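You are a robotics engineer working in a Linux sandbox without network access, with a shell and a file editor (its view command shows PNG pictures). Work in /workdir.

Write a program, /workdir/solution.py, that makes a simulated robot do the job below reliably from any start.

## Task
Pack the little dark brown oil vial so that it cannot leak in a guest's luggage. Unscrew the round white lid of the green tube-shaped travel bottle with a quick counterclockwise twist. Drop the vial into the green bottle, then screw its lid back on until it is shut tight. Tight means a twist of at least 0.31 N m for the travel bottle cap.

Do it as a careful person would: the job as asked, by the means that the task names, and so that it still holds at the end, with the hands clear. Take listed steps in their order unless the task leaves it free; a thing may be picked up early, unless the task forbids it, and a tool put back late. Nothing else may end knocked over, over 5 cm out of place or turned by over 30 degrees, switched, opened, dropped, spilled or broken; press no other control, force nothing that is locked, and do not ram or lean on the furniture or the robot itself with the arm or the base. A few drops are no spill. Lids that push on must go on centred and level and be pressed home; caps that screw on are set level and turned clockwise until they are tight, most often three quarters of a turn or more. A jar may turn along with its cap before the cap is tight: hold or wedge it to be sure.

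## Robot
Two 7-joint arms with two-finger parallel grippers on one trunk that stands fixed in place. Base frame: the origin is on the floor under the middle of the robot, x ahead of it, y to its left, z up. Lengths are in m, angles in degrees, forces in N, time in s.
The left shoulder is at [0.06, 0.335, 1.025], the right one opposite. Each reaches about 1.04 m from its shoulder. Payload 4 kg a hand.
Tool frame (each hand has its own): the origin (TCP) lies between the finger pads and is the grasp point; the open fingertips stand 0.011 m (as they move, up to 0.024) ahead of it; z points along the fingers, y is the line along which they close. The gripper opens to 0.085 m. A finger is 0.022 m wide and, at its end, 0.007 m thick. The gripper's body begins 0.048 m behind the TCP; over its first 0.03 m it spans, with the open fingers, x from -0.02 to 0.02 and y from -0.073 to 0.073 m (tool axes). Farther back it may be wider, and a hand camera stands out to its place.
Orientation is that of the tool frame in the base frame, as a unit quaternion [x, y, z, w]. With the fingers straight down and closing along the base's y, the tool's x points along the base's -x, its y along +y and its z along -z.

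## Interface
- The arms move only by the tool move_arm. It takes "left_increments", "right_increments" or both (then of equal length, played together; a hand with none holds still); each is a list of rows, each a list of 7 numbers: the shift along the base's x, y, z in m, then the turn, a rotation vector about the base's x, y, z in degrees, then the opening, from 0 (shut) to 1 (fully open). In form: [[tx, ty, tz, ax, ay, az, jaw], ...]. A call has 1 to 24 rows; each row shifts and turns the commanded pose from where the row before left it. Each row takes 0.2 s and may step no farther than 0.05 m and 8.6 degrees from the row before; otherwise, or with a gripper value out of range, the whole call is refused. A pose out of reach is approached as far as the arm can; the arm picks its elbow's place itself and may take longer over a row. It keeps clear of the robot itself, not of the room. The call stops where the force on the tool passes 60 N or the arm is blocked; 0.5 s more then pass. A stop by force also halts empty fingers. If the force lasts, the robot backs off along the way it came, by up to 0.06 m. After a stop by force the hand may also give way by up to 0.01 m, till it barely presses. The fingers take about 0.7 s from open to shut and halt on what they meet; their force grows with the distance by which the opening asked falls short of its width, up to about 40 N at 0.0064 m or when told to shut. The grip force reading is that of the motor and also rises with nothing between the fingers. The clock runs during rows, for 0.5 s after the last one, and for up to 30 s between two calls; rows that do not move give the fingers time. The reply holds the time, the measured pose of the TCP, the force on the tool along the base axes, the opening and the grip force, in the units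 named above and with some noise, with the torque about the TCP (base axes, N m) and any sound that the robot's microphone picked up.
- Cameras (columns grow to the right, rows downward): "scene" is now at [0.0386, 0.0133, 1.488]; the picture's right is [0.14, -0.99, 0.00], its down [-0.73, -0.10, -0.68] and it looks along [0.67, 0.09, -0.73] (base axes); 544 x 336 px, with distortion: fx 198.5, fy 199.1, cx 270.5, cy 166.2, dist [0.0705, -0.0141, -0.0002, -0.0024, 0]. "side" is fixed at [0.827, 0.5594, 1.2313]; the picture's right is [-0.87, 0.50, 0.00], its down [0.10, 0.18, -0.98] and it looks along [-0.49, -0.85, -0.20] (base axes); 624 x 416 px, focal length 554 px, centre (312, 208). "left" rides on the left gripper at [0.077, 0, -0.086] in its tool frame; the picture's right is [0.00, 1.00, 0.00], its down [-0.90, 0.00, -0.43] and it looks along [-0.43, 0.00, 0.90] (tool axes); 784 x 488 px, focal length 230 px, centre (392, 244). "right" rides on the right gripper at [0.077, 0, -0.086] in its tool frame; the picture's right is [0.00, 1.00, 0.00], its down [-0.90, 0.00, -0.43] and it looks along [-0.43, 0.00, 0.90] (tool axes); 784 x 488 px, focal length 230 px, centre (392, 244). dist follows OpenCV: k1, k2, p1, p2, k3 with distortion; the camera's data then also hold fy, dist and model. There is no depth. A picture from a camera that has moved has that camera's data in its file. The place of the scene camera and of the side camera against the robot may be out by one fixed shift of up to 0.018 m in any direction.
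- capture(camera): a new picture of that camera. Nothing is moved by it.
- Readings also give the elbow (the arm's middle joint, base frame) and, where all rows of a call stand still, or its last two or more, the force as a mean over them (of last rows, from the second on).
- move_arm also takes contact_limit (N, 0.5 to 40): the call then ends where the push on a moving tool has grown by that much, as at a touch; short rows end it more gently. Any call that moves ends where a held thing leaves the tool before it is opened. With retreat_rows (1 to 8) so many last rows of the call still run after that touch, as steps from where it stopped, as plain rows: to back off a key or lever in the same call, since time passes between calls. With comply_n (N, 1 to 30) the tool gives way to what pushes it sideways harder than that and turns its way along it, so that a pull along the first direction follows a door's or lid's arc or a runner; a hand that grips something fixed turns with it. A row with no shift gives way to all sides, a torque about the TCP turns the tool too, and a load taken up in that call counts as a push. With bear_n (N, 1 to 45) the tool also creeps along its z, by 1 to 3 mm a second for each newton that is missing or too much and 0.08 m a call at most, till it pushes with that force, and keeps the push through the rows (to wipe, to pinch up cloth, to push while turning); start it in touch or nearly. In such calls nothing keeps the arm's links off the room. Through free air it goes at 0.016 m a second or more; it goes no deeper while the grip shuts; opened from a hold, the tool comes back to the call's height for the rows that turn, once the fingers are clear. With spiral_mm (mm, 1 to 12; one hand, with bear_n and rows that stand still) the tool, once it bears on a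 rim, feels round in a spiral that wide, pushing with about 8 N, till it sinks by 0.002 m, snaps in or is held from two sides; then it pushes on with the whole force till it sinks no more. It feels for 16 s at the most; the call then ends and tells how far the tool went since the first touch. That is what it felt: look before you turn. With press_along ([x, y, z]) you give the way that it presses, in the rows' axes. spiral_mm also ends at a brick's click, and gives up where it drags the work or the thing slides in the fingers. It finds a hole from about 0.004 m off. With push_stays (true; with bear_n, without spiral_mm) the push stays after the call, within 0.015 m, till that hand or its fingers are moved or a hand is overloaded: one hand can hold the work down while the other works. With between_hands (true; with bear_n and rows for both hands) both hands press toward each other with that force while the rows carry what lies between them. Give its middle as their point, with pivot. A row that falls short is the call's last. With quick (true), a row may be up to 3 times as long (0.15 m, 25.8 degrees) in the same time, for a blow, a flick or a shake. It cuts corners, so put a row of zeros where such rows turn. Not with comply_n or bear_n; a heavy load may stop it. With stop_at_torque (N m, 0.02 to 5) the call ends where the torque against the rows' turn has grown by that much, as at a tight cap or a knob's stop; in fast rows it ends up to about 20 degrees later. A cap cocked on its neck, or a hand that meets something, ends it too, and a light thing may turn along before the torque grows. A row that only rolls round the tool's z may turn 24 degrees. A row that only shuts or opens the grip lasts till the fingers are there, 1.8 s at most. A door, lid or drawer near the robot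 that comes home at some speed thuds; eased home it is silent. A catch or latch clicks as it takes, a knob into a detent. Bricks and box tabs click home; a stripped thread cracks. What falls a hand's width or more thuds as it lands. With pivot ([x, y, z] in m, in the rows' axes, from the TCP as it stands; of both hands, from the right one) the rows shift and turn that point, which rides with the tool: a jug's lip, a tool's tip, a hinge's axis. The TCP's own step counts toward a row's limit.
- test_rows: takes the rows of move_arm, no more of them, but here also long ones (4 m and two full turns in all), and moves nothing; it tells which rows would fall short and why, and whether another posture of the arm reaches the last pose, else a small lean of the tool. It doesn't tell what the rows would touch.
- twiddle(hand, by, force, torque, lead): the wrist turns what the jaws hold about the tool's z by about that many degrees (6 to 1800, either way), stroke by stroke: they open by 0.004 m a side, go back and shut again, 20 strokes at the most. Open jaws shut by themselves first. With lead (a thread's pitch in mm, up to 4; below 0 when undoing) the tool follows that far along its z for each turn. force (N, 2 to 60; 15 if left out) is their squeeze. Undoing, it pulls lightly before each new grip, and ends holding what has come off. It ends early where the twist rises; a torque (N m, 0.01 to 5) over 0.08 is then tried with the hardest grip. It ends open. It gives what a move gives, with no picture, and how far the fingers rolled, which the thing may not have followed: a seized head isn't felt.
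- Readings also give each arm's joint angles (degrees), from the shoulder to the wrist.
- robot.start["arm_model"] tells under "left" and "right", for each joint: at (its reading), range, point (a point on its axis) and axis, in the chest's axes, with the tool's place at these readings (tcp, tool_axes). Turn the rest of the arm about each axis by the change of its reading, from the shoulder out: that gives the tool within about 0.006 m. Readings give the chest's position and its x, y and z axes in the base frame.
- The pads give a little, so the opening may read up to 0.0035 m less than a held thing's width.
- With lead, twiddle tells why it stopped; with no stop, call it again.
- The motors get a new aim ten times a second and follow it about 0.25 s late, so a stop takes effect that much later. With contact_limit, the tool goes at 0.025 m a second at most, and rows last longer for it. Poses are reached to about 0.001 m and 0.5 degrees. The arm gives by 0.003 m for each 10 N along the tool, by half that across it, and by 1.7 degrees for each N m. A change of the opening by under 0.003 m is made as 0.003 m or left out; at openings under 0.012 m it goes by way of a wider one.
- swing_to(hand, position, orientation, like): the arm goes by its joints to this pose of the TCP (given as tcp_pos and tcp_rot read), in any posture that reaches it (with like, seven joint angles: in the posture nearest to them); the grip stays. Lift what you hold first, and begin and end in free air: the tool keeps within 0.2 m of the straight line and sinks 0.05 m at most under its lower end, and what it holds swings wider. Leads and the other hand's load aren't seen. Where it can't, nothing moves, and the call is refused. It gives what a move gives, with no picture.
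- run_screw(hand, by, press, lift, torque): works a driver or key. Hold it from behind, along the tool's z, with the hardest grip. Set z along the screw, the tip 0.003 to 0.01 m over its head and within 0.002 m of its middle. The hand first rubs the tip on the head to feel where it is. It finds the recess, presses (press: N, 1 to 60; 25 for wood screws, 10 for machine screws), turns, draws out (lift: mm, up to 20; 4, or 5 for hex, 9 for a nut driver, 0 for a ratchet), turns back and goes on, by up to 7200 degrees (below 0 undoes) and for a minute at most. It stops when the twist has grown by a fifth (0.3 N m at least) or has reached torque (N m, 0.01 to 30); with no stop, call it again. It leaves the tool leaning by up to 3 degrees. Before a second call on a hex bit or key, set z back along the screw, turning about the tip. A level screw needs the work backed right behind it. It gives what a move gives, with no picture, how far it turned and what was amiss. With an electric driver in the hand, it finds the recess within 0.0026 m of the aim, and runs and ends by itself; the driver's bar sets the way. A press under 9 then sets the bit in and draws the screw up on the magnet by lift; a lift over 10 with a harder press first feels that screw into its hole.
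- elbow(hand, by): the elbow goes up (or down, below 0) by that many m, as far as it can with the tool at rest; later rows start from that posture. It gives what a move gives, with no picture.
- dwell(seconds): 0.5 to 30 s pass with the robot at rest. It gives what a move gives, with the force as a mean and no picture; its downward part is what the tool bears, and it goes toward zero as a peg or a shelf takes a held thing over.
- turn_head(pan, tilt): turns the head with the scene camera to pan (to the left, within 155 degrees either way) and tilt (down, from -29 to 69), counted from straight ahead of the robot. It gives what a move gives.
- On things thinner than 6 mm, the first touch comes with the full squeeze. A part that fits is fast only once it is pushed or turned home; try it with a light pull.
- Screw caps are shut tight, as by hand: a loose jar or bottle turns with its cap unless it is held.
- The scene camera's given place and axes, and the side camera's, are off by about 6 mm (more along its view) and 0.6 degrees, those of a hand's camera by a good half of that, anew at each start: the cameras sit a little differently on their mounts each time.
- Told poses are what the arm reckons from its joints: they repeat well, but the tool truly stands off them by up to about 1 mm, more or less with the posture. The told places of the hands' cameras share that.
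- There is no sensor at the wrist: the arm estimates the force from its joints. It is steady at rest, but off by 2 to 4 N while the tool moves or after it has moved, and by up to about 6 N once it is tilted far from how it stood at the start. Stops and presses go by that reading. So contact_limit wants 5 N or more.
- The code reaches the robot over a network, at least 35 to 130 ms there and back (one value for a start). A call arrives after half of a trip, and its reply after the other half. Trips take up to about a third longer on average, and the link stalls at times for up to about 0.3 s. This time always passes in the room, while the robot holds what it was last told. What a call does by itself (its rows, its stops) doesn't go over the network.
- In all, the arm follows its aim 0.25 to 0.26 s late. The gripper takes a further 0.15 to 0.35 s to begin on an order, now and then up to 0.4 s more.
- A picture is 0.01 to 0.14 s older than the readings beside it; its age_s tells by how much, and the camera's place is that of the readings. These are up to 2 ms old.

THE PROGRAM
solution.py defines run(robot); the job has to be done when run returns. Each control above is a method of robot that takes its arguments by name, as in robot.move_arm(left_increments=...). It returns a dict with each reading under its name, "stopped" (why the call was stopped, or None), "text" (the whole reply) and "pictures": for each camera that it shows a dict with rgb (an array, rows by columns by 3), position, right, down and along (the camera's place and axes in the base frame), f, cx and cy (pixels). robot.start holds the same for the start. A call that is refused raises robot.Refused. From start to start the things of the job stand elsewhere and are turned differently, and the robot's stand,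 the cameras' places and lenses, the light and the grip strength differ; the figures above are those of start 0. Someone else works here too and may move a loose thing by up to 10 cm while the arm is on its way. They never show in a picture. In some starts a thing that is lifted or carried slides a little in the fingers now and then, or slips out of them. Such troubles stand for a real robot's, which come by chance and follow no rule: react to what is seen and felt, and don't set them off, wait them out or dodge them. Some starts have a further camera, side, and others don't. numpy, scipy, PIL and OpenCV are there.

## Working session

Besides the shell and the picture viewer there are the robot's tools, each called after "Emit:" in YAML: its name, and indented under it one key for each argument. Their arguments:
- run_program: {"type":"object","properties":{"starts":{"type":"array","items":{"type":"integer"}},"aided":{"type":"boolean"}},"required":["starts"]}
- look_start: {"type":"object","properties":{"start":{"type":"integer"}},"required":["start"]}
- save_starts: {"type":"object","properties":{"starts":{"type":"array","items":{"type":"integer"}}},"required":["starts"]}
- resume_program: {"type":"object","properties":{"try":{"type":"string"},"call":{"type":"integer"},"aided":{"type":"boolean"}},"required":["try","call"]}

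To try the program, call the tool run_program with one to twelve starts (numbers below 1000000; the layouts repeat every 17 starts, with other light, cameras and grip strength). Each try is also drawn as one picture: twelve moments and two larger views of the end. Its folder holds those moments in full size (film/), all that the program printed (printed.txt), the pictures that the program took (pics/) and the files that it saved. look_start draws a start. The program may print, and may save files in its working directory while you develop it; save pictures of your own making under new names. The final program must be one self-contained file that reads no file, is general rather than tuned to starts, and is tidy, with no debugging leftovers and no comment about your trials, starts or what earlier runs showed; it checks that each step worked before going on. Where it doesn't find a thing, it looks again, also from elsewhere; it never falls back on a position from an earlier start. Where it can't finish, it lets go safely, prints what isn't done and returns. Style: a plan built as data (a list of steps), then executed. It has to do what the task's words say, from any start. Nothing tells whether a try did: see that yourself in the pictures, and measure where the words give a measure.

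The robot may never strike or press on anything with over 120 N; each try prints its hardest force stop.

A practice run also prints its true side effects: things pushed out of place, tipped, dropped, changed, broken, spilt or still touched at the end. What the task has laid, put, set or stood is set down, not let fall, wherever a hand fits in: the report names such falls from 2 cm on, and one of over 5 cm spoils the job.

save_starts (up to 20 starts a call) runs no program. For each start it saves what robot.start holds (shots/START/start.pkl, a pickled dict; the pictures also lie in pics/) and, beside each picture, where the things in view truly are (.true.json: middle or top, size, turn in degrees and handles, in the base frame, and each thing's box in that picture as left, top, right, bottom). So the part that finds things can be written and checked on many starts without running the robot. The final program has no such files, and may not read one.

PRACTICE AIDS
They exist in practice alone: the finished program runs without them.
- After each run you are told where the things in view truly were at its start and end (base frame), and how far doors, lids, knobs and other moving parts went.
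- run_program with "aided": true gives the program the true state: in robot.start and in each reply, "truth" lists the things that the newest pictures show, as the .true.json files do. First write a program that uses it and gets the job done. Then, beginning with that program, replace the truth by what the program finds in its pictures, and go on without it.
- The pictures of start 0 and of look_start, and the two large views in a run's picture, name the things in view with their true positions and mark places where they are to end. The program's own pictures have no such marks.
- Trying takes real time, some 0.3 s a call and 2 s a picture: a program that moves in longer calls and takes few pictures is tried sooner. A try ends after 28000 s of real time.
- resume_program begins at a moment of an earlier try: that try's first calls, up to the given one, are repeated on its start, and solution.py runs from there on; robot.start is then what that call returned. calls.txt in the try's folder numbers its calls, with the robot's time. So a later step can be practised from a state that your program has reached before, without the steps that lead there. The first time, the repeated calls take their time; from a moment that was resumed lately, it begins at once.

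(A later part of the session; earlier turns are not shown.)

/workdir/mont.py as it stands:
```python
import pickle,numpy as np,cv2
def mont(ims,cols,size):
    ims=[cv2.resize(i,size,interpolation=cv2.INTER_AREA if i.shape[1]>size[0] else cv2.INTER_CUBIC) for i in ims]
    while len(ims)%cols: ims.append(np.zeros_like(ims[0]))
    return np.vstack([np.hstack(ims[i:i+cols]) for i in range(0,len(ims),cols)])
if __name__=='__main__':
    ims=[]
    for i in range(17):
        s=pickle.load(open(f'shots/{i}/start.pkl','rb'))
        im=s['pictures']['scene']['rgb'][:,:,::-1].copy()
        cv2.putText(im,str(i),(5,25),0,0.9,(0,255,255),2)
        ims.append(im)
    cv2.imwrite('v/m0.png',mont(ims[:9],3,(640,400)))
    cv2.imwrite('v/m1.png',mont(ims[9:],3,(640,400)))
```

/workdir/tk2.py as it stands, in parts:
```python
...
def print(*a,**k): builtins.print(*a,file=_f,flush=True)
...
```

```bash
cd /workdir && ls && cat tk.py tk2.py && echo ------- && cat e1.py && echo ------ && cat e2.py && cat tail.py
```

```text
crops.py
dc.py
dv.py
e1.py
e2.py
kin.py
lg.sh
mm.py
mont.py
pics
runs
shots
solution.py
start0
summ.py
tail.py
tk.py
tk2.py
top.py
v
import numpy as np, pickle
from scipy.spatial.transform import Rotation as Rot
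np.set_printoptions(precision=4,suppress=True,linewidth=200)
def side(az,tilt):
    a,t=np.radians(az),np.radians(tilt)
    z=np.array([np.cos(a)*np.cos(t),np.sin(a)*np.cos(t),-np.sin(t)])
    x=np.array([np.cos(a)*np.sin(t),np.sin(a)*np.sin(t),np.cos(t)])
    return np.c_[x,np.cross(z,x),z]
def down(yaw): return side(yaw+180,90)
class B:
    def __init__(s,r):
        s.r=r; s.now=r.start; s.jaw={'left':1.,'right':1.}; s.n=0
    def keep(s,o,tag=''):
        s.now={**s.now,**o}; s.n+=1
        print(f'[{s.n}]',tag,'t',o.get('t'),'stop',o.get('stopped'),list(o.get('pictures',{})))
        return o
    def show(s,h):
        n=s.now; print('     ',h,*[f'{k}={n[h+"_"+k]}' for k in ('tcp_pos','ft_force','ft_torque','opening','grip_force','joint angles')])
    def pose(s,h): return np.array(s.now[h+'_tcp_pos']),Rot.from_quat(s.now[h+'_tcp_rot']).as_matrix()
    def rows(s,h,rows,tag='',**k):
        for i in range(0,len(rows),24):
            o=s.keep(s.r.move_arm(**{h+'_increments':[list(map(float,x)) for x in rows[i:i+24]]},**k),tag)
            if o['stopped']: break
        s.jaw[h]=rows[-1][6]; s.show(h)
        return o
    def go(s,h,p=None,R=None,jaw=None,step=0.03,turn=8,tag='',**k):
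        p0,R0=s.pose(h)
        d=np.zeros(3) if p is None else np.array(p)-p0
        w=np.zeros(3) if R is None else Rot.from_matrix(R@R0.T).as_rotvec(degrees=True)
        n=max(1,int(np.ceil(max(np.linalg.norm(d)/step,np.linalg.norm(w)/turn))))
        j=s.jaw[h] if jaw is None else jaw
        return s.rows(h,[[*d/n,*w/n,j]]*n,tag,**k)
    def grip(s,h,j): return s.rows(h,[[0,0,0,0,0,0,j]],'grip')
    def roll(s,h,a,per=24,dz=0,**k):
        n=int(np.ceil(abs(a)/per)); return s.rows(h,[[0,0,dz/n,0,0,a/n,s.jaw[h]]]*n,f'roll {a}',**k)
    def swing(s,h,p,R,like=None):
        k={} if like is None else {'like':like}
        o=s.keep(s.r.swing_to(hand=h,position=list(map(float,p)),orientation=list(map(float,Rot.from_matrix(R).as_quat())),**k),'swing'); s.show(h); return o
    def cap(s,c):
        o=s.r.capture(camera=c); s.n+=1; print(f'[{s.n}] cap',c); return o
def truth(o,name):
    return [t for t in o.get('truth',[]) if t['name']==name]
import builtins
_f=open('log.txt','w')
def print(*a,**k): builtins.print(*a,file=_f,flush=True)
def tr(b,cam='left'):
    o=b.r.capture(camera=cam)
    print('      T',*[(t['name'][-6:],t['centre'],t['yaw'],t['tilt']) for t in o['truth'] if ('bottle' in t['name'] or 'vial' in t['name']) and t['centre'][0]<0.7])
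DATA=[]
def snap(b,cam,tag):
    o=b.r.capture(camera=cam)
    DATA.append(dict(n=b.n,tag=tag,cam=cam,pic=o['pictures'][cam],truth=o.get('truth'),now={k:v for k,v in b.now.items() if k not in('pictures','text','truth')}))

    return o
-------
def run(robot):
    b=B(robot); b.jaw['left']=0; b.jaw['right']=0
    b.keep(robot.dwell(seconds=0.5)); b.show('right'); tr(b)
    for i in range(10):
        o=b.rows('right',[[0,0,0,0,0,-2.5,0]]*2+[[0]*7]*3); tr(b)
        print([l for l in o['text'].split('\n') if (':' not in l[:24] and 'allow' not in l) or 'sound' in l or 'heard' in l])
    b.grip('right',0.62); tr(b)
------
SH={'left':np.array([0.06,0.335]),'right':np.array([0.06,-0.335])}
def u(a): return np.array([np.cos(np.radians(a)),np.sin(np.radians(a))])
def azof(v): return float(np.degrees(np.arctan2(v[1],v[0])))
class A(B):
    def mv(s,h,p=None,az=None,tilt=None,jaw=None,step=0.025,turn=8,tag='',**k):
        p0,R0=s.pose(h); a0,t0=s.at[h]
        p=p0 if p is None else np.array(p,float); az=a0 if az is None else az; tilt=t0 if tilt is None else tilt
        n=max(1,int(np.ceil(max(np.linalg.norm(p-p0)/step,(np.hypot(az-a0,tilt-t0)+1)/turn))))
        j=s.jaw[h] if jaw is None else jaw; rows=[]
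        E=Rot.from_matrix(R0@side(a0,t0).T).as_rotvec(); Rp=R0
        for i in range(1,n+1):
            f=i/n; R=Rot.from_rotvec(E*(1-f)).as_matrix()@side(a0+(az-a0)*f,t0+(tilt-t0)*f)
            rows.append([*(p-p0)/n,*Rot.from_matrix(R@Rp.T).as_rotvec(degrees=True),j]); Rp=R
        s.at[h]=(az,tilt); o=s.rows(h,rows,tag,**k); s.sync(h); return o
    def sync(s,h):
        y=s.pose(h)[1][:,1]; a=azof([-y[1],y[0]]); a0,t=s.at[h]; s.at[h]=(a0+(a-a0+180)%360-180,t)
    def keep(s,o,tag=''):
        B.keep(s,o,tag)
        ex=[l for l in o['text'].split('\n') if ':' not in l[:24] and 'allow a turn' not in l]
        if ex or 'sound' in o['text']: print('   |',ex,[l for l in o['text'].split('\n') if 'sound' in l])
        return o
def run(robot):
    b=A(robot); W={}; home={}
    def see(cam,tag):
        o=snap(b,cam,tag)
        for t in o['truth']:
            n=t['name']
            if 'vial' in n: W['vial']=t
            elif n.startswith('travel') and (t['yaw']!=90 or ('bottle' in W and np.linalg.norm(np.array(t['centre'][:2])-W['bottle']['centre'][:2])<0.01)): W['cap' if 'cap' in n else 'bottle']=t
            elif n.startswith('travel'): home[tuple(t['centre'][:2])]=1
        print('   T',tag,*[(k,t['centre'],t['yaw'],t['tilt']) for k,t in W.items()])
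    P=lambda k: np.array(W[k]['centre'])
    b.keep(robot.turn_head(pan=0,tilt=46))
    b.swing('left',[0.42,0.36,1.06],side(-50,25),[-45,15,10,126,115,-80,-38])
    b.swing('right',[0.5,-0.33,1.15],side(160,105),[0,10,0,80,0,75,160])
    b.at={'left':(-50,25),'right':(160,105)}
    for c in ('scene','left','right'): see(c,'A')
    b.mv('right',[0.5,-0.08,1.13],180,105); see('right','B')
    b.mv('right',[0.48,-0.25,1.13],165,90)
    T=12; Z=0.902
    for tries in range(4):
        c=P('bottle')[:2]; v=P('vial')[:2]; obs=[(np.array(k),0.021) for k in home]+[(v,0.012)]
        def clr(p,az):
            d=u(az); n=u(az+90); pts=[p+d*a+n*l for a,w in ((0.02,0.04),(0,0.045),(-0.03,0.06),(-0.07,0.07),(-0.12,0.05),(-0.2,0.05)) for l in (-w,0,w)]
            return min(np.linalg.norm(q-o)-r for q in pts for o,r in obs)
        best=None
        for az in range(-75,-14,5):
            if np.linalg.norm(c-u(az)*0.42-SH['left'])<0.27: continue
            for site in [c]+[np.array([x,y]) for x in (0.56,0.58,0.6,0.62) for y in np.arange(-0.2,0.1,0.02)]:
                if site is not c and site[0]<min(0.6,max(0.56,min(c[0],v[0])+0.02)): continue
                if np.linalg.norm(site-SH['right'])>0.62 or np.linalg.norm(site-u(az)*0.31-SH['left'])<0.29: continue
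                m=min(clr(c+(site-c)*f,az) for f in np.linspace(0,1,8))
                sc=min(m,0.03)*10+min(np.linalg.norm(site-v),0.1)*3-np.linalg.norm(site-c)-abs(az+50)*0.001
                if best is None or sc>best[0]: best=(sc,az,site,m)
        _,az,site,m=best; print('plan',best)
        d=side(az,T)[:,2]; g=np.r_[c-u(az)*0.005,Z]
        b.mv('left',g-0.11*d+[0,0,0.1],az,T,jaw=1); b.mv('left',g-0.11*d); see('left','stand'); see('right','stand')
        if np.linalg.norm(P('bottle')[:2]-c)>0.01: b.mv('left',g-0.11*d+[0,0,0.1]); continue
        b.mv('left',g-0.05*d,jaw=0.8); see('left','near')
        if np.linalg.norm(P('bottle')[:2]-c)>0.01: b.mv('left',g-0.11*d); b.mv('left',g-0.11*d+[0,0,0.1]); continue
        b.mv('left',g,step=0.015); see('left','at'); b.grip('left',0); see('left','held'); break
    origin=c.copy()
    def carry(to):
        if np.linalg.norm(to-P('bottle')[:2])<0.005: return
        p=b.pose('left')[0]; b.mv('left',p+[0,0,0.012],step=0.004)
        o=b.mv('left',np.r_[to-u(az)*0.005,Z+0.012],step=0.012); see('left','carried')
        b.mv('left',np.r_[to-u(az)*0.005,Z-0.003],step=0.003,contact_limit=7)
        b.grip('left',0.7); b.mv('left',np.r_[to-u(az)*0.005,Z]); see('left','setdown')
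    carry(site)
    b.mv('left',np.r_[P('bottle')[:2]-u(az)*0.005,Z]); b.grip('left',0); see('left','held')
    c=P('bottle')[:2]; a_s=azof(c-SH['right'])
    b.mv('right',np.r_[c,1.04],a_s,90,jaw=1); see('right','overcap')
    b.mv('right',np.r_[c,1.0],a_s-150); see('right','overcap')
    b.mv('right',np.r_[c,0.970],jaw=0.62,step=0.008); b.mv('right',np.r_[c,0.970]); see('right','atcap'); b.grip('right',0); see('right','capheld')
    b.rows('right',[[0,0,0.004*20/360,0,0,20,0]]*15,'twist',quick=True); b.at['right']=(a_s+150,90); b.sync('right'); b.show('left'); see('right','twisted'); see('left','twisted')
    b.mv('right',b.pose('right')[0]+[0,0,0.02],step=0.003,contact_limit=10); see('right','caplift'); see('left','caplift')
    b.mv('right',np.r_[c,1.0]); v=P('vial')[:2]
    spots=[np.array([x,y]) for x in (0.56,0.58,0.6,0.62) for y in np.arange(-0.4,0,0.02) if x>=min(0.6,max(0.56,min(c[0],v[0])+0.02))]
    spot=min(spots,key=lambda q:np.linalg.norm(q-c)+10*max(0,0.11-np.linalg.norm(q-v))+10*max(0,0.11-(c[1]-q[1])))
    a_c=azof(spot-SH['right'])+150
    b.mv('right',np.r_[spot,1.0],a_c,step=0.015); see('right','capcarry')
    b.mv('right',np.r_[spot,0.896],step=0.015); b.mv('right',np.r_[spot,0.878],step=0.003,contact_limit=7); see('right','capdown')
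    b.grip('right',0.7); b.mv('right',np.r_[spot,0.96],jaw=1); see('right','capleft'); see('left','open')
    b.mv('right',np.r_[spot,1.03])
    for tries in range(4):
        v=P('vial')[:2]; r=np.linalg.norm(v-SH['right']); lean=0 if r<0.62 else 25; a_v=azof(v-SH['right']); d=side(a_v,90-lean)[:,2]
        g=np.r_[v,0.922-0.011+0.011*np.sin(np.radians(lean))]-d*0.023+[0,0,0]
        g=np.r_[v,0.916]-d*(0.018 if lean==0 else 0.014)
        b.mv('right',g+[0,0,0.03]-d*0.05,a_v,90-lean); see('right','overvial')
        if np.linalg.norm(P('vial')[:2]-v)>0.005: continue
        b.mv('right',g-d*0.025,jaw=0.5); see('right','nearvial')
        if np.linalg.norm(P('vial')[:2]-v)>0.005: b.mv('right',g+[0,0,0.03]-d*0.05); continue
        b.mv('right',g,step=0.008); b.grip('right',0); see('right','vialheld'); break
    off=P('vial')-b.pose('right')[0]
    b.mv('right',g+[0,0,0.02],step=0.008); see('right','viallift')
    b.mv('right',g+[0,0,0.112],step=0.015); c=P('bottle')[:2]
    b.mv('right',np.r_[c,0.957+0.012+0.031]-off,step=0.015); see('right','vialover'); see('left','vialover')
    if b.now['right_opening']<0.008: print('LOST'); b.keep(robot.dwell(seconds=2)); see('right','lost'); see('scene','lost'); return
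    off=P('vial')-b.pose('right')[0]
    b.mv('right',np.r_[c,0.957+0.005+0.031]-off)
    b.mv('right',np.r_[c,0.957-0.021]-off,step=0.005,contact_limit=7); see('left','vialin')
    b.grip('right',0.5); b.mv('right',b.pose('right')[0]+[0,0,0.05]); see('left','dropped'); see('right','dropped')
    for tries in range(3):
        b.mv('right',np.r_[spot,1.02],tilt=90,jaw=1); b.mv('right',np.r_[spot,0.97],a_c); see('right','overlid')
        q=P('cap')[:2]
        if np.linalg.norm(q-spot)<0.01: break
        spot=q
    b.mv('right',np.r_[q,0.91],jaw=0.7); see('right','nearlid')
    b.mv('right',np.r_[q,0.885],step=0.006); b.grip('right',0); see('right','lidheld')
    b.mv('right',np.r_[q,1.0],step=0.015); c=P('bottle')[:2]
    b.mv('right',np.r_[c,0.992],a_s+150,step=0.015); see('right','lidover'); see('left','lidover')
    if b.now['right_opening']<0.02: print('LOST'); b.keep(robot.dwell(seconds=2)); see('right','lost'); see('scene','lost'); return
    off=P('cap')-b.pose('right')[0]
    b.mv('right',np.r_[P('bottle')[:2],0.966]-off,step=0.005)
    b.rows('right',[[0]*7]*3,'spiral',bear_n=8,spiral_mm=4); see('left','seated'); see('right','seated')
    o=b.rows('right',[[0,0,0,0,0,-8,0]]*24,'screw',bear_n=6,stop_at_torque=0.35); see('left','screw')
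    if not o['stopped']: o=b.rows('right',[[0,0,0,0,0,-5,0]]*24,'screw',bear_n=6,stop_at_torque=0.35); see('left','screw')
    b.keep(robot.dwell(seconds=0.6)); b.show('right')
    b.at['right']=(a_s-120,90); b.sync('right')
    b.grip('right',0.62); b.mv('right',b.pose('right')[0]+[0,0,0.06]); b.mv('right',[0.48,-0.25,1.13],0)
    carry(origin); b.grip('left',0.8); b.mv('left',b.pose('left')[0]-0.09*side(az,T)[:,2]); see('left','end')
_run=run
def run(robot):
    try: _run(robot)
    finally: pickle.dump(DATA,open('data.pkl','wb'))
```

```bash
cd /workdir && cat kin.py top.py mm.py dv.py dc.py lg.sh; ls runs; ls runs/011_start27; cat shots/0/pics/000_scene.true.json | head -120
```

```text
import pickle,numpy as np
from scipy.spatial.transform import Rotation as Rot
from scipy.optimize import least_squares
S=pickle.load(open('shots/0/start.pkl','rb'))
CH=np.array(S['chest position'])
def fk(h,q,pts=False):
    m=S['arm_model'][h]; R=np.eye(3); t=np.zeros(3); P=[]
    for a,p,q0,qi in zip(m['axis'],m['point'],m['at'],q):
        a=np.array(a);p=np.array(p)
        P.append(R@p+t+CH)
        r=Rot.from_rotvec(a/np.linalg.norm(a)*np.radians(qi-q0)).as_matrix()
        t=t+R@(p-r@p); R=R@r
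    out=R@np.array(m['tcp'])+t+CH, R@np.array(m['tool_axes']).T
    return (*out,np.array(P)) if pts else out
def ik(h,p,R,q0):
    rg=np.array(S['arm_model'][h]['range'])
    def f(q):
        a,b=fk(h,q)
        return np.r_[(a-p)*100,Rot.from_matrix(b@R.T).as_rotvec()*30,(q-q0)*1e-4]
    r=least_squares(f,np.clip(q0,rg[:,0]+3,rg[:,1]-3),bounds=(rg[:,0]+2,rg[:,1]-2))
    return r.x,np.linalg.norm(r.fun[:6])
def side(az,tilt):
    a,t=np.radians(az),np.radians(tilt)
    z=np.array([np.cos(a)*np.cos(t),np.sin(a)*np.cos(t),-np.sin(t)])
    x=np.array([np.cos(a)*np.sin(t),np.sin(a)*np.sin(t),np.cos(t)])
    return np.c_[x,np.cross(z,x),z]
if __name__=='__main__':
    np.set_printoptions(precision=2,suppress=True,linewidth=200)
    print(fk('left',[0]*7,True)); print(fk('right',[0]*7,True))
    for b in [(0.52,0.0),(0.53,0.13),(0.586,0.228),(0.667,0),(0.78,0.06),(0.677,-0.063)]:
        for az in (-15,-30,-45,-60,-75):
            R=side(az,10)
            o=[]
            for back in (0,0.09):
                p=np.array([*b,0.91])-R[:,2]*back
                q,e=ik('left',p,R,np.array([0,50,0,120,0,-60,90.]))
                o+=[q.round(0),round(e,2)]
            print(b,az,*o)
import pickle,numpy as np,cv2,json
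from mont import mont
def project(pic,P):
    d=np.asarray(P)-pic['position']; z=d@pic['along']; x=d@pic['right']/z; y=d@pic['down']/z
    if 'dist' in pic:
        k1,k2,p1,p2,k3=pic['dist']; r2=x*x+y*y; g=1+r2*(k1+r2*(k2+r2*k3))
        x,y=x*g+2*p1*x*y+p2*(r2+2*x*x),y*g+p1*(r2+2*y*y)+2*p2*x*y
    return np.stack([pic['cx']+pic['f']*x,pic['cy']+pic.get('fy',pic['f'])*y],-1)
if __name__=='__main__':
  ims=[]
  for i in range(17):
    s=pickle.load(open(f'shots/{i}/start.pkl','rb')); p=s['pictures']['scene']
    X,Y=np.meshgrid(np.arange(1.1,0.4,-0.0025),np.arange(0.55,-0.55,-0.0025),indexing='ij')
    uv=project(p,np.stack([X,Y,0*X+0.86],-1)).astype(np.float32)
    im=cv2.remap(p['rgb'][:,:,::-1].copy(),uv[...,0],uv[...,1],cv2.INTER_CUBIC)
    for x in (0.5,0.6,0.7,0.8,0.9): r=int((1.1-x)/0.0025); cv2.line(im,(0,r),(20,r),(0,0,255),1); cv2.line(im,(215,r),(225,r),(0,0,255),1)
    cv2.circle(im,(int((0.55+0.335)/0.0025),int((1.1-0.06)/0.0025)),int(0.63/0.0025),(255,0,0),1)
    cv2.putText(im,str(i),(5,25),0,0.9,(0,255,255),2); ims.append(im)
  cv2.imwrite('v/t.png',mont(ims,4,(440,280)))
import sys,cv2,numpy as np
from mont import mont
# usage: mm.py cols w h files...
c,w,h=map(int,sys.argv[1:4])
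ims=[]
for f in sys.argv[4:]:
    im=cv2.resize(cv2.imread(f),(w,h),interpolation=cv2.INTER_AREA); cv2.putText(im,f.split('/')[-1][:-4],(5,18),0,0.6,(0,255,255),2); ims.append(im)
cv2.imwrite('v/m.png',mont(ims,c,(w,h)))
import sys,pickle,cv2,numpy as np
from mont import mont
# dv.py cols w h run:idx,idx ...
c,w,h=map(int,sys.argv[1:4]); ims=[]
for a in sys.argv[4:]:
    r,ix=a.split(':'); D=pickle.load(open(f'runs/{r}/data.pkl','rb'))
    for i in ix.split(','):
        d=D[int(i)]; im=cv2.resize(d['pic']['rgb'][:,:,::-1],(w,h),interpolation=cv2.INTER_AREA); cv2.putText(im,f"{r[9:]} {i} {d['tag']} {d['cam']}",(5,18),0,0.6,(0,255,255),2); ims.append(im)
cv2.imwrite('v/m.png',mont(ims,c,(w,h)))
import sys,pickle,cv2,numpy as np
from mont import mont
# dc.py cols scale x0 y0 w h runs(,) tags(tag/cam,)
c=int(sys.argv[1]); sc=float(sys.argv[2]); x0,y0,w,h=map(int,sys.argv[3:7]); ims=[]
for r in sys.argv[7].split(','):
    D=pickle.load(open(f'runs/{r}/data.pkl','rb'))
    for t in sys.argv[8].split(','):
        tag,cam=t.split('/'); L=[d for d in D if d['tag']==tag and d['cam'][0]==cam[0]]
        if not L: ims.append(np.zeros((h,w,3),np.uint8)); continue
        im=L[0 if len(cam)==1 else int(cam[1:])]['pic']['rgb'][y0:y0+h,x0:x0+w,::-1].copy(); cv2.putText(im,f"{r[9:]} {t}",(3,14),0,0.5,(255,0,0),1); ims.append(im)
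cv2.imwrite('v/m.png',mont(ims,c,(int(w*sc),int(h*sc))))
sed "s/grip_force=\([0-9.]*\) joint angles=\[\([^,]*\),[^,]*,\([^,]*\),[^,]*,[^,]*,\([^,]*\),/g=\1 j=\2\3\4/; s/tcp_pos=//; s/ft_force=/F/; s/ft_torque=\[[^,]*,[^,]*, \([^]]*\)\]/Tz=\1/; s/opening=/w=/; s/stop None \[\]//; s/  */ /g; s/; the commanded pose[^[]*\[\]//; s/^ *| .*stopped in row.*//; s/, /,/g; s/'//g" $1 | tr -d '\n' | sed 's/\[\([0-9]*\)\] \([a-z]* \?[-0-9]* \?t \)/\n\1 \2/g; s/ T \([a-zA-Z]*\) /\n   T \1 /g'
002_start10
003_start10
004_start10
005_start10
006_start10
007_start10
008_start10
009_start17
009_start18
009_start19
009_start20
009_start21
009_start22
010_start23
010_start24
011_start25
011_start26
011_start27
011_start28
011_start29
011_start30
011_start31
011_start32
011_start33
calls.txt
data.pkl
film
film.png
log.txt
pics
printed.txt
solution.py
{"time_s": 0.0, "things": [{"name": "travel bottle", "centre": [0.667, -0.002, 0.908], "size": [0.042, 0.042, 0.097], "yaw": -36.0, "tilt": 0, "foot_top_z": [0.86, 0.957], "box": [288, 145, 299, 161]}, {"name": "lavender oil vial", "centre": [0.522, -0.149, 0.891], "size": [0.024, 0.024, 0.062], "yaw": -8.0, "tilt": 0, "foot_top_z": [0.86, 0.922], "box": [324, 177, 334, 191]}, {"name": "travel bottle cap", "centre": [0.667, -0.002, 0.953], "size": [0.041, 0.04, 0.014], "yaw": -36.0, "tilt": 0, "foot_top_z": [0.946, 0.96], "box": [289, 139, 299, 147]}, {"name": "travel bottle cap", "centre": [0.734, 0.03, 0.953], "size": [0.041, 0.04, 0.014], "yaw": 90.0, "tilt": 0, "foot_top_z": [0.946, 0.96], "box": [283, 128, 293, 136]}, {"name": "alarm test key", "centre": [0.645, 0.387, 0.896], "handles": [[0.645, 0.387, 0.899]], "moves": "slides", "axis": [0.0, 0.0, -1.0], "now": -0.0, "shut_open": [0.0, 0.003]}, {"name": "travel bottle", "centre": [0.734,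 0.03, 0.908], "size": [0.042, 0.042, 0.097], "yaw": 90.0, "tilt": 0, "foot_top_z": [0.86, 0.957], "box": [281, 135, 293, 150]}, {"name": "smoke alarm", "centre": [0.66, 0.4, 0.877], "size": [0.11, 0.11, 0.034], "yaw": -100.0, "tilt": 0, "foot_top_z": [0.86, 0.894], "box": [187, 137, 218, 160]}, {"name": "travel bottle cap", "centre": [0.734, -0.04, 0.953], "size": [0.041, 0.04, 0.014], "yaw": 90.0, "tilt": 0, "foot_top_z": [0.946, 0.96], "box": [299, 129, 308, 138]}]}
```

View /workdir/runs/011_start27/film.png

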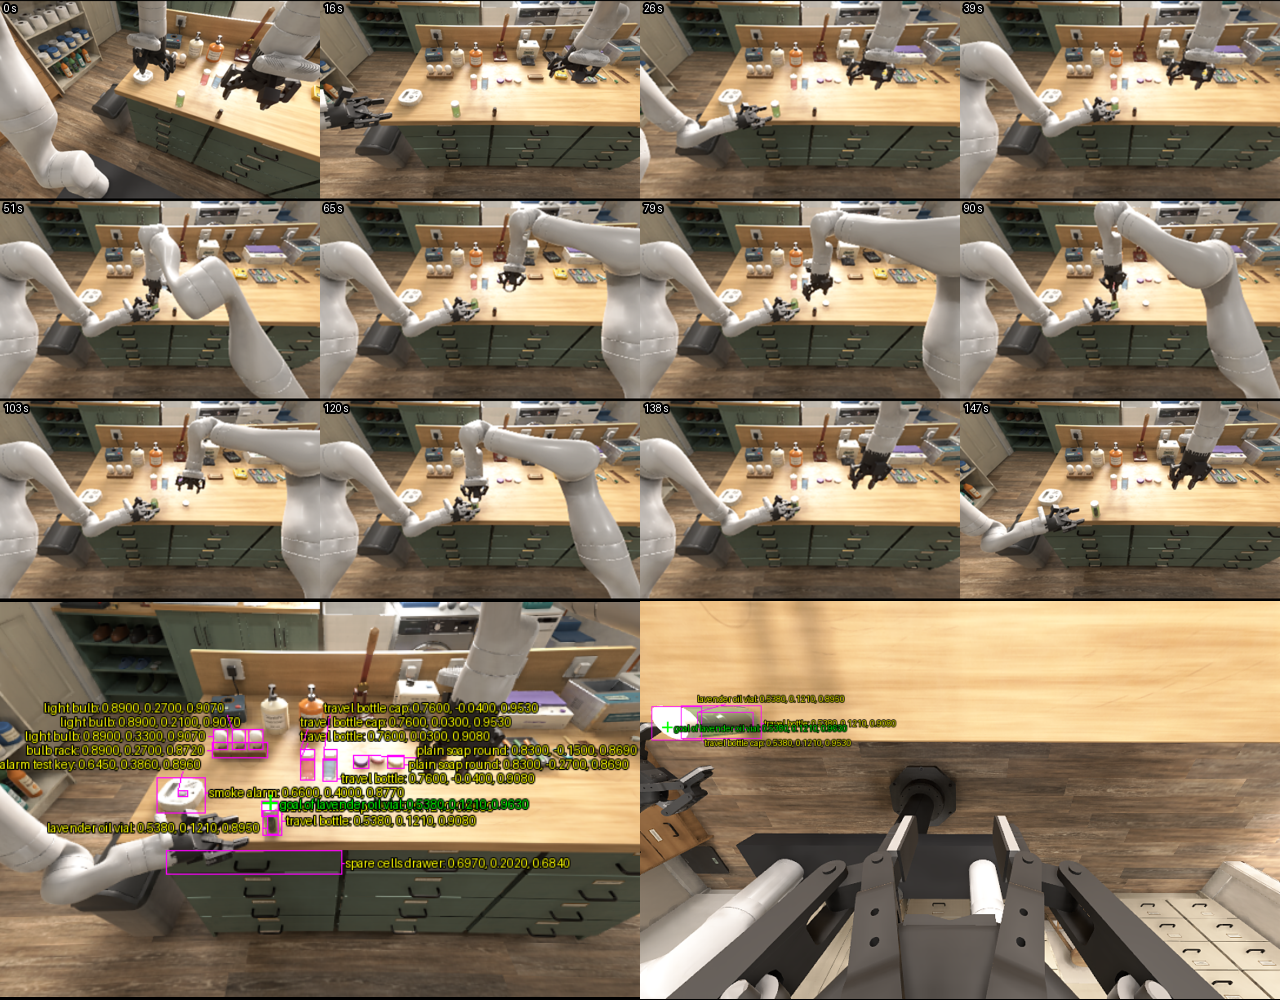

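```bash
cd /workdir && sed -n 85,104p runs/011_start27/calls.txt; sed -n 85,104p runs/010_start24/calls.txt; bash lg.sh runs/011_start27/log.txt | tail -22
```

```text
85 112.8 s move_arm
86 112.8 s capture
87 112.9 s capture
88 113.7 s move_arm
89 120.3 s move_arm
90 120.4 s capture
91 120.5 s capture
92 126.1 s move_arm
93 126.2 s capture
94 130.1 s move_arm
95 130.2 s capture
96 131.3 s dwell
97 132.5 s move_arm
98 133.7 s move_arm
99 136.7 s move_arm
100 138.0 s move_arm
101 140.4 s move_arm
102 140.5 s capture
103 142.4 s move_arm
104 143.8 s move_arm
85 110.5 s move_arm
86 110.5 s capture
87 110.6 s capture
88 111.6 s move_arm
89 117.6 s move_arm
90 117.6 s capture
91 117.7 s capture
92 123.3 s move_arm
93 123.3 s capture
94 126.6 s move_arm
95 126.8 s capture
96 128.0 s dwell
97 129.2 s move_arm
98 130.3 s move_arm
99 133.1 s move_arm
100 134.4 s move_arm
101 138.5 s move_arm
102 138.6 s capture
103 140.1 s move_arm
104 141.9 s move_arm
50 t 113.7  right [0.5595,0.0222,0.9883] F[0.6,-0.9,-0.1] Tz=0.06 w=0.04 g=48.8 j=18.9 -48.2 91.4 132.9]
51 spiral t 120.3 stop stopped in row 3 (right hand): it sank and bears again,or is held from two sides right [0.5586,0.0201,0.9784] F[0.4,-0.2,-0.2] Tz=0.14 w=0.04 g=49.7 j=17.8 -48.0 88.7 132.4]
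   T seated (bottle,[0.558,0.02,0.909],41.0,0) (vial,[0.558,0.02,0.895],152.0,0) (cap,[0.558,0.019,0.956],-21.0,0)
   T seated (bottle,[0.558,0.02,0.909],41.0,0) (vial,[0.558,0.02,0.895],152.0,0) (cap,[0.558,0.019,0.956],-21.0,0)
52 screw t 126.1  right [0.5589,0.0204,0.9761] F[-0.3,0.2,6.3] Tz=0.03 w=0.04 g=48.4 j=32.2 -6.8 83.5 -44.0]
   T screw (bottle,[0.558,0.02,0.909],41.0,0) (vial,[0.558,0.02,0.895],152.0,0) (cap,[0.558,0.02,0.954],147.0,0)
53 screw t 130.1 stop stopped in row 15 (right hand): the torque grew by the amount asked right [0.5586,0.0203,0.9752] F[0.1,-1.3,-0.4] Tz=-0.02 w=0.04 g=48.9 j=38.2 8.2 83.3 -106.8]
   T screw (bottle,[0.558,0.02,0.909],40.0,0) (vial,[0.558,0.02,0.895],152.0,0) (cap,[0.558,0.02,0.953],78.0,0)
54 t 131.3  right [0.5588,0.0206,0.9752] F[0.7,-1.0,-0.6] Tz=-0.05 w=0.04 g=49.0 j=38.3 8.2 83.2 -106.8]
55 grip t 132.5  right [0.5588,0.0206,0.9752] F[0.8,-1.0,-1.3] Tz=0.07 w=0.0529 g=0.0 j=38.3 8.2 83.2 -106.8]
56 t 133.7  right [0.5585,0.0204,1.0348] F[0.3,-0.4,-1.6] Tz=0.01 w=0.0529 g=0.2 j=37.9 8.5 93.7 -107.2]
57 t 136.7  right [0.4803,-0.2497,1.1304] F[1.0,-0.2,-2.0] Tz=-0.06 w=0.0529 g=0.1 j=8.4 -3.0 91.4 -11.0]
58 t 138.0  left [0.5571,0.0225,0.9145] F[1.4,-1.8,-2.7] Tz=-0.14 w=0.0407 g=45.7 j=-4.9 -16.2 -65.5 4.2]
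59 t 140.4  left [0.5346,0.1233,0.9139] F[1.7,-1.2,-1.8] Tz=-0.06 w=0.0407 g=46.4 j=-18.0 -10.7 -69.7 1.9]
   T carried (bottle,[0.536,0.12,0.92],41.0,1) (vial,[0.536,0.121,0.906],152.0,1) (cap,[0.537,0.12,0.965],78.0,1)
60 t 142.4 stop stopped in row 5 (left hand): the force on the tool changed by as much as was asked left [0.5357,0.1234,0.9026] F[1.2,-2.5,-1.3] Tz=0.18 w=0.0407 g=46.3 j=-18.1 -10.8 -70.5 3.9]
61 grip t 143.8  left [0.5357,0.1234,0.9027] F[1.4,-2.6,-2.9] Tz=0.14 w=0.0596 g=0.0 j=-17.9 -10.7 -70.1 3.8]
62 t 144.5  left [0.5356,0.1233,0.9017] F[2.2,-1.2,-2.9] Tz=-0.04 w=0.0596 g=0.1 j=-17.9 -10.7 -69.8 3.2]
   T setdown (bottle,[0.538,0.121,0.908],41.0,0) (vial,[0.538,0.121,0.895],152.0,0) (cap,[0.538,0.121,0.953],78.0,0)
63 grip t 145.6  left [0.5356,0.1233,0.9017] F[1.7,-0.7,-0.9] Tz=-0.03 w=0.0684 g=0.0 j=-18.1 -10.8 -70.2 3.3]
64 t 147.2  left [0.4912,0.1995,0.9205] F[1.7,-1.6,-1.2] Tz=0.05 w=0.0684 g=0.0 j=-29.9 -6.1 -73.3 2.4]
   T end (bottle,[0.538,0.121,0.908],41.0,0) (vial,[0.538,0.121,0.895],152.0,0) (cap,[0.538,0.121,0.953],78.0,0)
```

Emit:
resume_program:
  try: "011_start27"
  call: 96
  aided: true

```text
start 27: the program ran to its end; ended at 150 s after 24 calls; force stops 0; side effects: travel bottle is still touched; picture: runs/012_start27/film.png
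truly, at the start (base frame, m): travel bottle middle [0.538, 0.119, 0.908], turned 35.0 degrees; lavender oil vial middle [0.538, -0.086, 0.891], turned 167.0 degrees; travel bottle cap middle [0.538, 0.119, 0.953], turned 35.0 degrees; alarm test key middle [0.645, 0.386, 0.896], slid to -0.0 (shut 0.0, open 0.003); smoke alarm middle [0.66, 0.4, 0.877], turned -100.0 degrees; travel bottle cap middle [0.76, 0.03, 0.953], turned 90.0 degrees
truly, at the end (base frame, m): travel bottle middle [0.558, 0.021, 0.909], turned 34.0 degrees; lavender oil vial middle [0.558, 0.022, 0.895], turned 145.0 degrees; travel bottle cap middle [0.558, 0.021, 0.953], turned 61.0 degrees; travel bottle cap middle [0.76, 0.03, 0.953], turned 90.0 degrees; travel bottle middle [0.76, 0.03, 0.908], turned 90.0 degrees; travel bottle cap middle [0.76, -0.04, 0.953], turned 90.0 degrees; travel bottle middle [0.76, -0.04, 0.908], turned 90.0 degrees; spare cells drawer middle [0.697, 0.202, 0.684], slid to 0.0 (shut 0.0, open 0.304); plain soap round middle [0.83, -0.15, 0.869], turned 90.0 degrees; plain soap round middle [0.845, -0.21, 0.869], turned 90.0 degrees; alarm test key middle [0.645, 0.386, 0.896], slid to -0.0 (shut 0.0, open 0.003); light bulb middle [0.89, 0.21, 0.907], turned 90.0 degrees; smoke alarm middle [0.66, 0.4, 0.877], turned -100.0 degrees; light bulb middle [0.89, 0.27, 0.907], turned 90.0 degrees; bulb rack middle [0.89, 0.27, 0.872], turned -90.0 degrees
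truly, parts that move: alarm test key slides from 0 (shut) to 3 (open) mm: -0 at the start, -0 to -0 on the way, -0 at the end; spare cells drawer slides from 0 (shut) to 304 (open) mm: 0 at the start, 0 to 0 on the way, 0 at the end; tap parts drawer slides from 0 (shut) to 304 (open) mm: 0 at the start, 0 to 0 on the way, 0 at the end; spare soaps drawer slides from 0 (shut) to 304 (open) mm: 0 at the start, 0 to 0 on the way, 0 at the end
```

```bash
cd /workdir; cut -c1-330 runs/012_start27/log.txt | grep -v '^\[\]' | sed "s/joint angles.*//; s/('l vial'[^)]*)//" 
```

```text
[1]  t 132.4 stop None []
      right tcp_pos=[0.5588, 0.0205, 0.9753] ft_force=[1.1, -0.8, -0.9] ft_torque=[0.19, 0.27, -0.11] opening=0.04 grip_force=49.0 
      T ('bottle', [0.559, 0.02, 0.909], 41.0, 0)  ('le cap', [0.559, 0.02, 0.953], 78.0, 0)
[2]  t 134.1 stop None []
      right tcp_pos=[0.5583, 0.0203, 0.9753] ft_force=[0.5, -0.6, -0.9] ft_torque=[0.06, 0.15, 0.64] opening=0.04 grip_force=48.8 
      T ('bottle', [0.558, 0.02, 0.909], 39.0, 0)  ('le cap', [0.558, 0.02, 0.953], 74.0, 0)
[3]  t 135.7 stop None []
      right tcp_pos=[0.5583, 0.0204, 0.9752] ft_force=[1.2, -0.3, -0.4] ft_torque=[0.09, 0.25, 0.69] opening=0.04 grip_force=49.0 
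      T ('bottle', [0.558, 0.02, 0.909], 39.0, 0)  ('le cap', [0.558, 0.02, 0.953], 68.0, 0)
[4]  t 137.4 stop None []
      right tcp_pos=[0.5583, 0.0208, 0.9752] ft_force=[-0.7, -1.3, -1.0] ft_torque=[0.06, 0.28, 1.02] opening=0.0403 grip_force=48.6 
      T ('bottle', [0.558, 0.02, 0.909], 39.0, 0)  ('le cap', [0.558, 0.02, 0.953], 65.0, 0)
[5]  t 139.0 stop None []
      right tcp_pos=[0.5582, 0.0208, 0.9751] ft_force=[0.0, -0.6, -0.7] ft_torque=[0.05, 0.19, 1.28] opening=0.0403 grip_force=48.8 
      T ('bottle', [0.558, 0.02, 0.909], 37.0, 0)  ('le cap', [0.558, 0.02, 0.953], 63.0, 0)
[6]  t 140.7 stop None []
      right tcp_pos=[0.5583, 0.0205, 0.9751] ft_force=[-1.8, -1.4, -0.1] ft_torque=[0.07, 0.16, 1.16] opening=0.0407 grip_force=48.6 
      T ('bottle', [0.558, 0.02, 0.909], 37.0, 0)  ('le cap', [0.558, 0.02, 0.953], 63.0, 0)
[7]  t 142.3 stop None []
      right tcp_pos=[0.5585, 0.0204, 0.9751] ft_force=[-1.8, -0.8, 0.3] ft_torque=[0.01, 0.23, 1.08] opening=0.0407 grip_force=48.6 
      T ('bottle', [0.558, 0.02, 0.909], 38.0, 0)  ('le cap', [0.558, 0.02, 0.953], 64.0, 0)
[8]  t 144.0 stop None []
      right tcp_pos=[0.5584, 0.0206, 0.9751] ft_force=[-0.6, -1.4, -0.6] ft_torque=[0.16, 0.2, 0.81] opening=0.0403 grip_force=48.6 
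      T ('bottle', [0.558, 0.02, 0.909], 38.0, 0)  ('le cap', [0.558, 0.02, 0.953], 64.0, 0)
[9]  t 145.6 stop None []
      right tcp_pos=[0.5583, 0.0207, 0.9752] ft_force=[0.1, 0.7, -0.8] ft_torque=[0.14, 0.12, 0.75] opening=0.04 grip_force=48.5 
      T ('bottle', [0.558, 0.02, 0.909], 38.0, 0)  ('le cap', [0.558, 0.02, 0.953], 64.0, 0)
[10]  t 147.3 stop None []
      right tcp_pos=[0.5582, 0.0206, 0.9752] ft_force=[-1.1, -1.3, -0.3] ft_torque=[-0.02, 0.09, 1.19] opening=0.04 grip_force=48.6 
      T ('bottle', [0.558, 0.02, 0.909], 37.0, 0)  ('le cap', [0.558, 0.02, 0.953], 63.0, 0)
[11]  t 148.9 stop None []
      right tcp_pos=[0.5582, 0.0208, 0.9752] ft_force=[-1.3, 0.2, 0.4] ft_torque=[-0.08, 0.31, 0.96] opening=0.04 grip_force=49.4 
      T ('bottle', [0.558, 0.02, 0.909], 33.0, 0)  ('le cap', [0.558, 0.02, 0.953], 59.0, 0)
[12] grip t 150.2 stop None []
      right tcp_pos=[0.5592, 0.0206, 0.9752] ft_force=[0.6, -0.4, 0.4] ft_torque=[-0.14, 0.15, -0.01] opening=0.0529 grip_force=0.1 
      T ('bottle', [0.558, 0.021, 0.909], 34.0, 0)  ('le cap', [0.558, 0.021, 0.953], 61.0, 0)
```

```bash
cd /workdir && python - <<'E'
import pickle
D=pickle.load(open('runs/011_start29/data.pkl','rb'))
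print([(i,d['tag'],d['cam'][0]) for i,d in enumerate(D)])
E
python dv.py 3 588 366 011_start29:0,1,2,3,4,6 011_start30:0,1,2,3,4,6
```

```text
[(0, 'A', 's'), (1, 'A', 'l'), (2, 'A', 'r'), (3, 'B', 'r'), (4, 'stand', 'l'), (5, 'stand', 'r'), (6, 'near', 'l'), (7, 'at', 'l'), (8, 'held', 'l'), (9, 'carried', 'l'), (10, 'setdown', 'l'), (11, 'held', 'l'), (12, 'overcap', 'r'), (13, 'overcap', 'r'), (14, 'atcap', 'r'), (15, 'capheld', 'r'), (16, 'twisted', 'r'), (17, 'twisted', 'l'), (18, 'caplift', 'r'), (19, 'caplift', 'l'), (20, 'capcarry', 'r'), (21, 'capdown', 'r'), (22, 'capleft', 'r'), (23, 'open', 'l'), (24, 'overvial', 'r'), (25, 'nearvial', 'r'), (26, 'vialheld', 'r'), (27, 'viallift', 'r'), (28, 'vialover', 'r'), (29, 'vialover', 'l'), (30, 'vialin', 'l'), (31, 'dropped', 'l'), (32, 'dropped', 'r'), (33, 'overlid', 'r'), (34, 'nearlid', 'r'), (35, 'lidheld', 'r'), (36, 'lidover', 'r'), (37, 'lidover', 'l'), (38, 'seated', 'l'), (39, 'seated', 'r'), (40, 'screw', 'l'), (41, 'screw', 'l'), (42, 'carried', 'l'), (43, 'setdown', 'l'), (44, 'end', 'l')]
```

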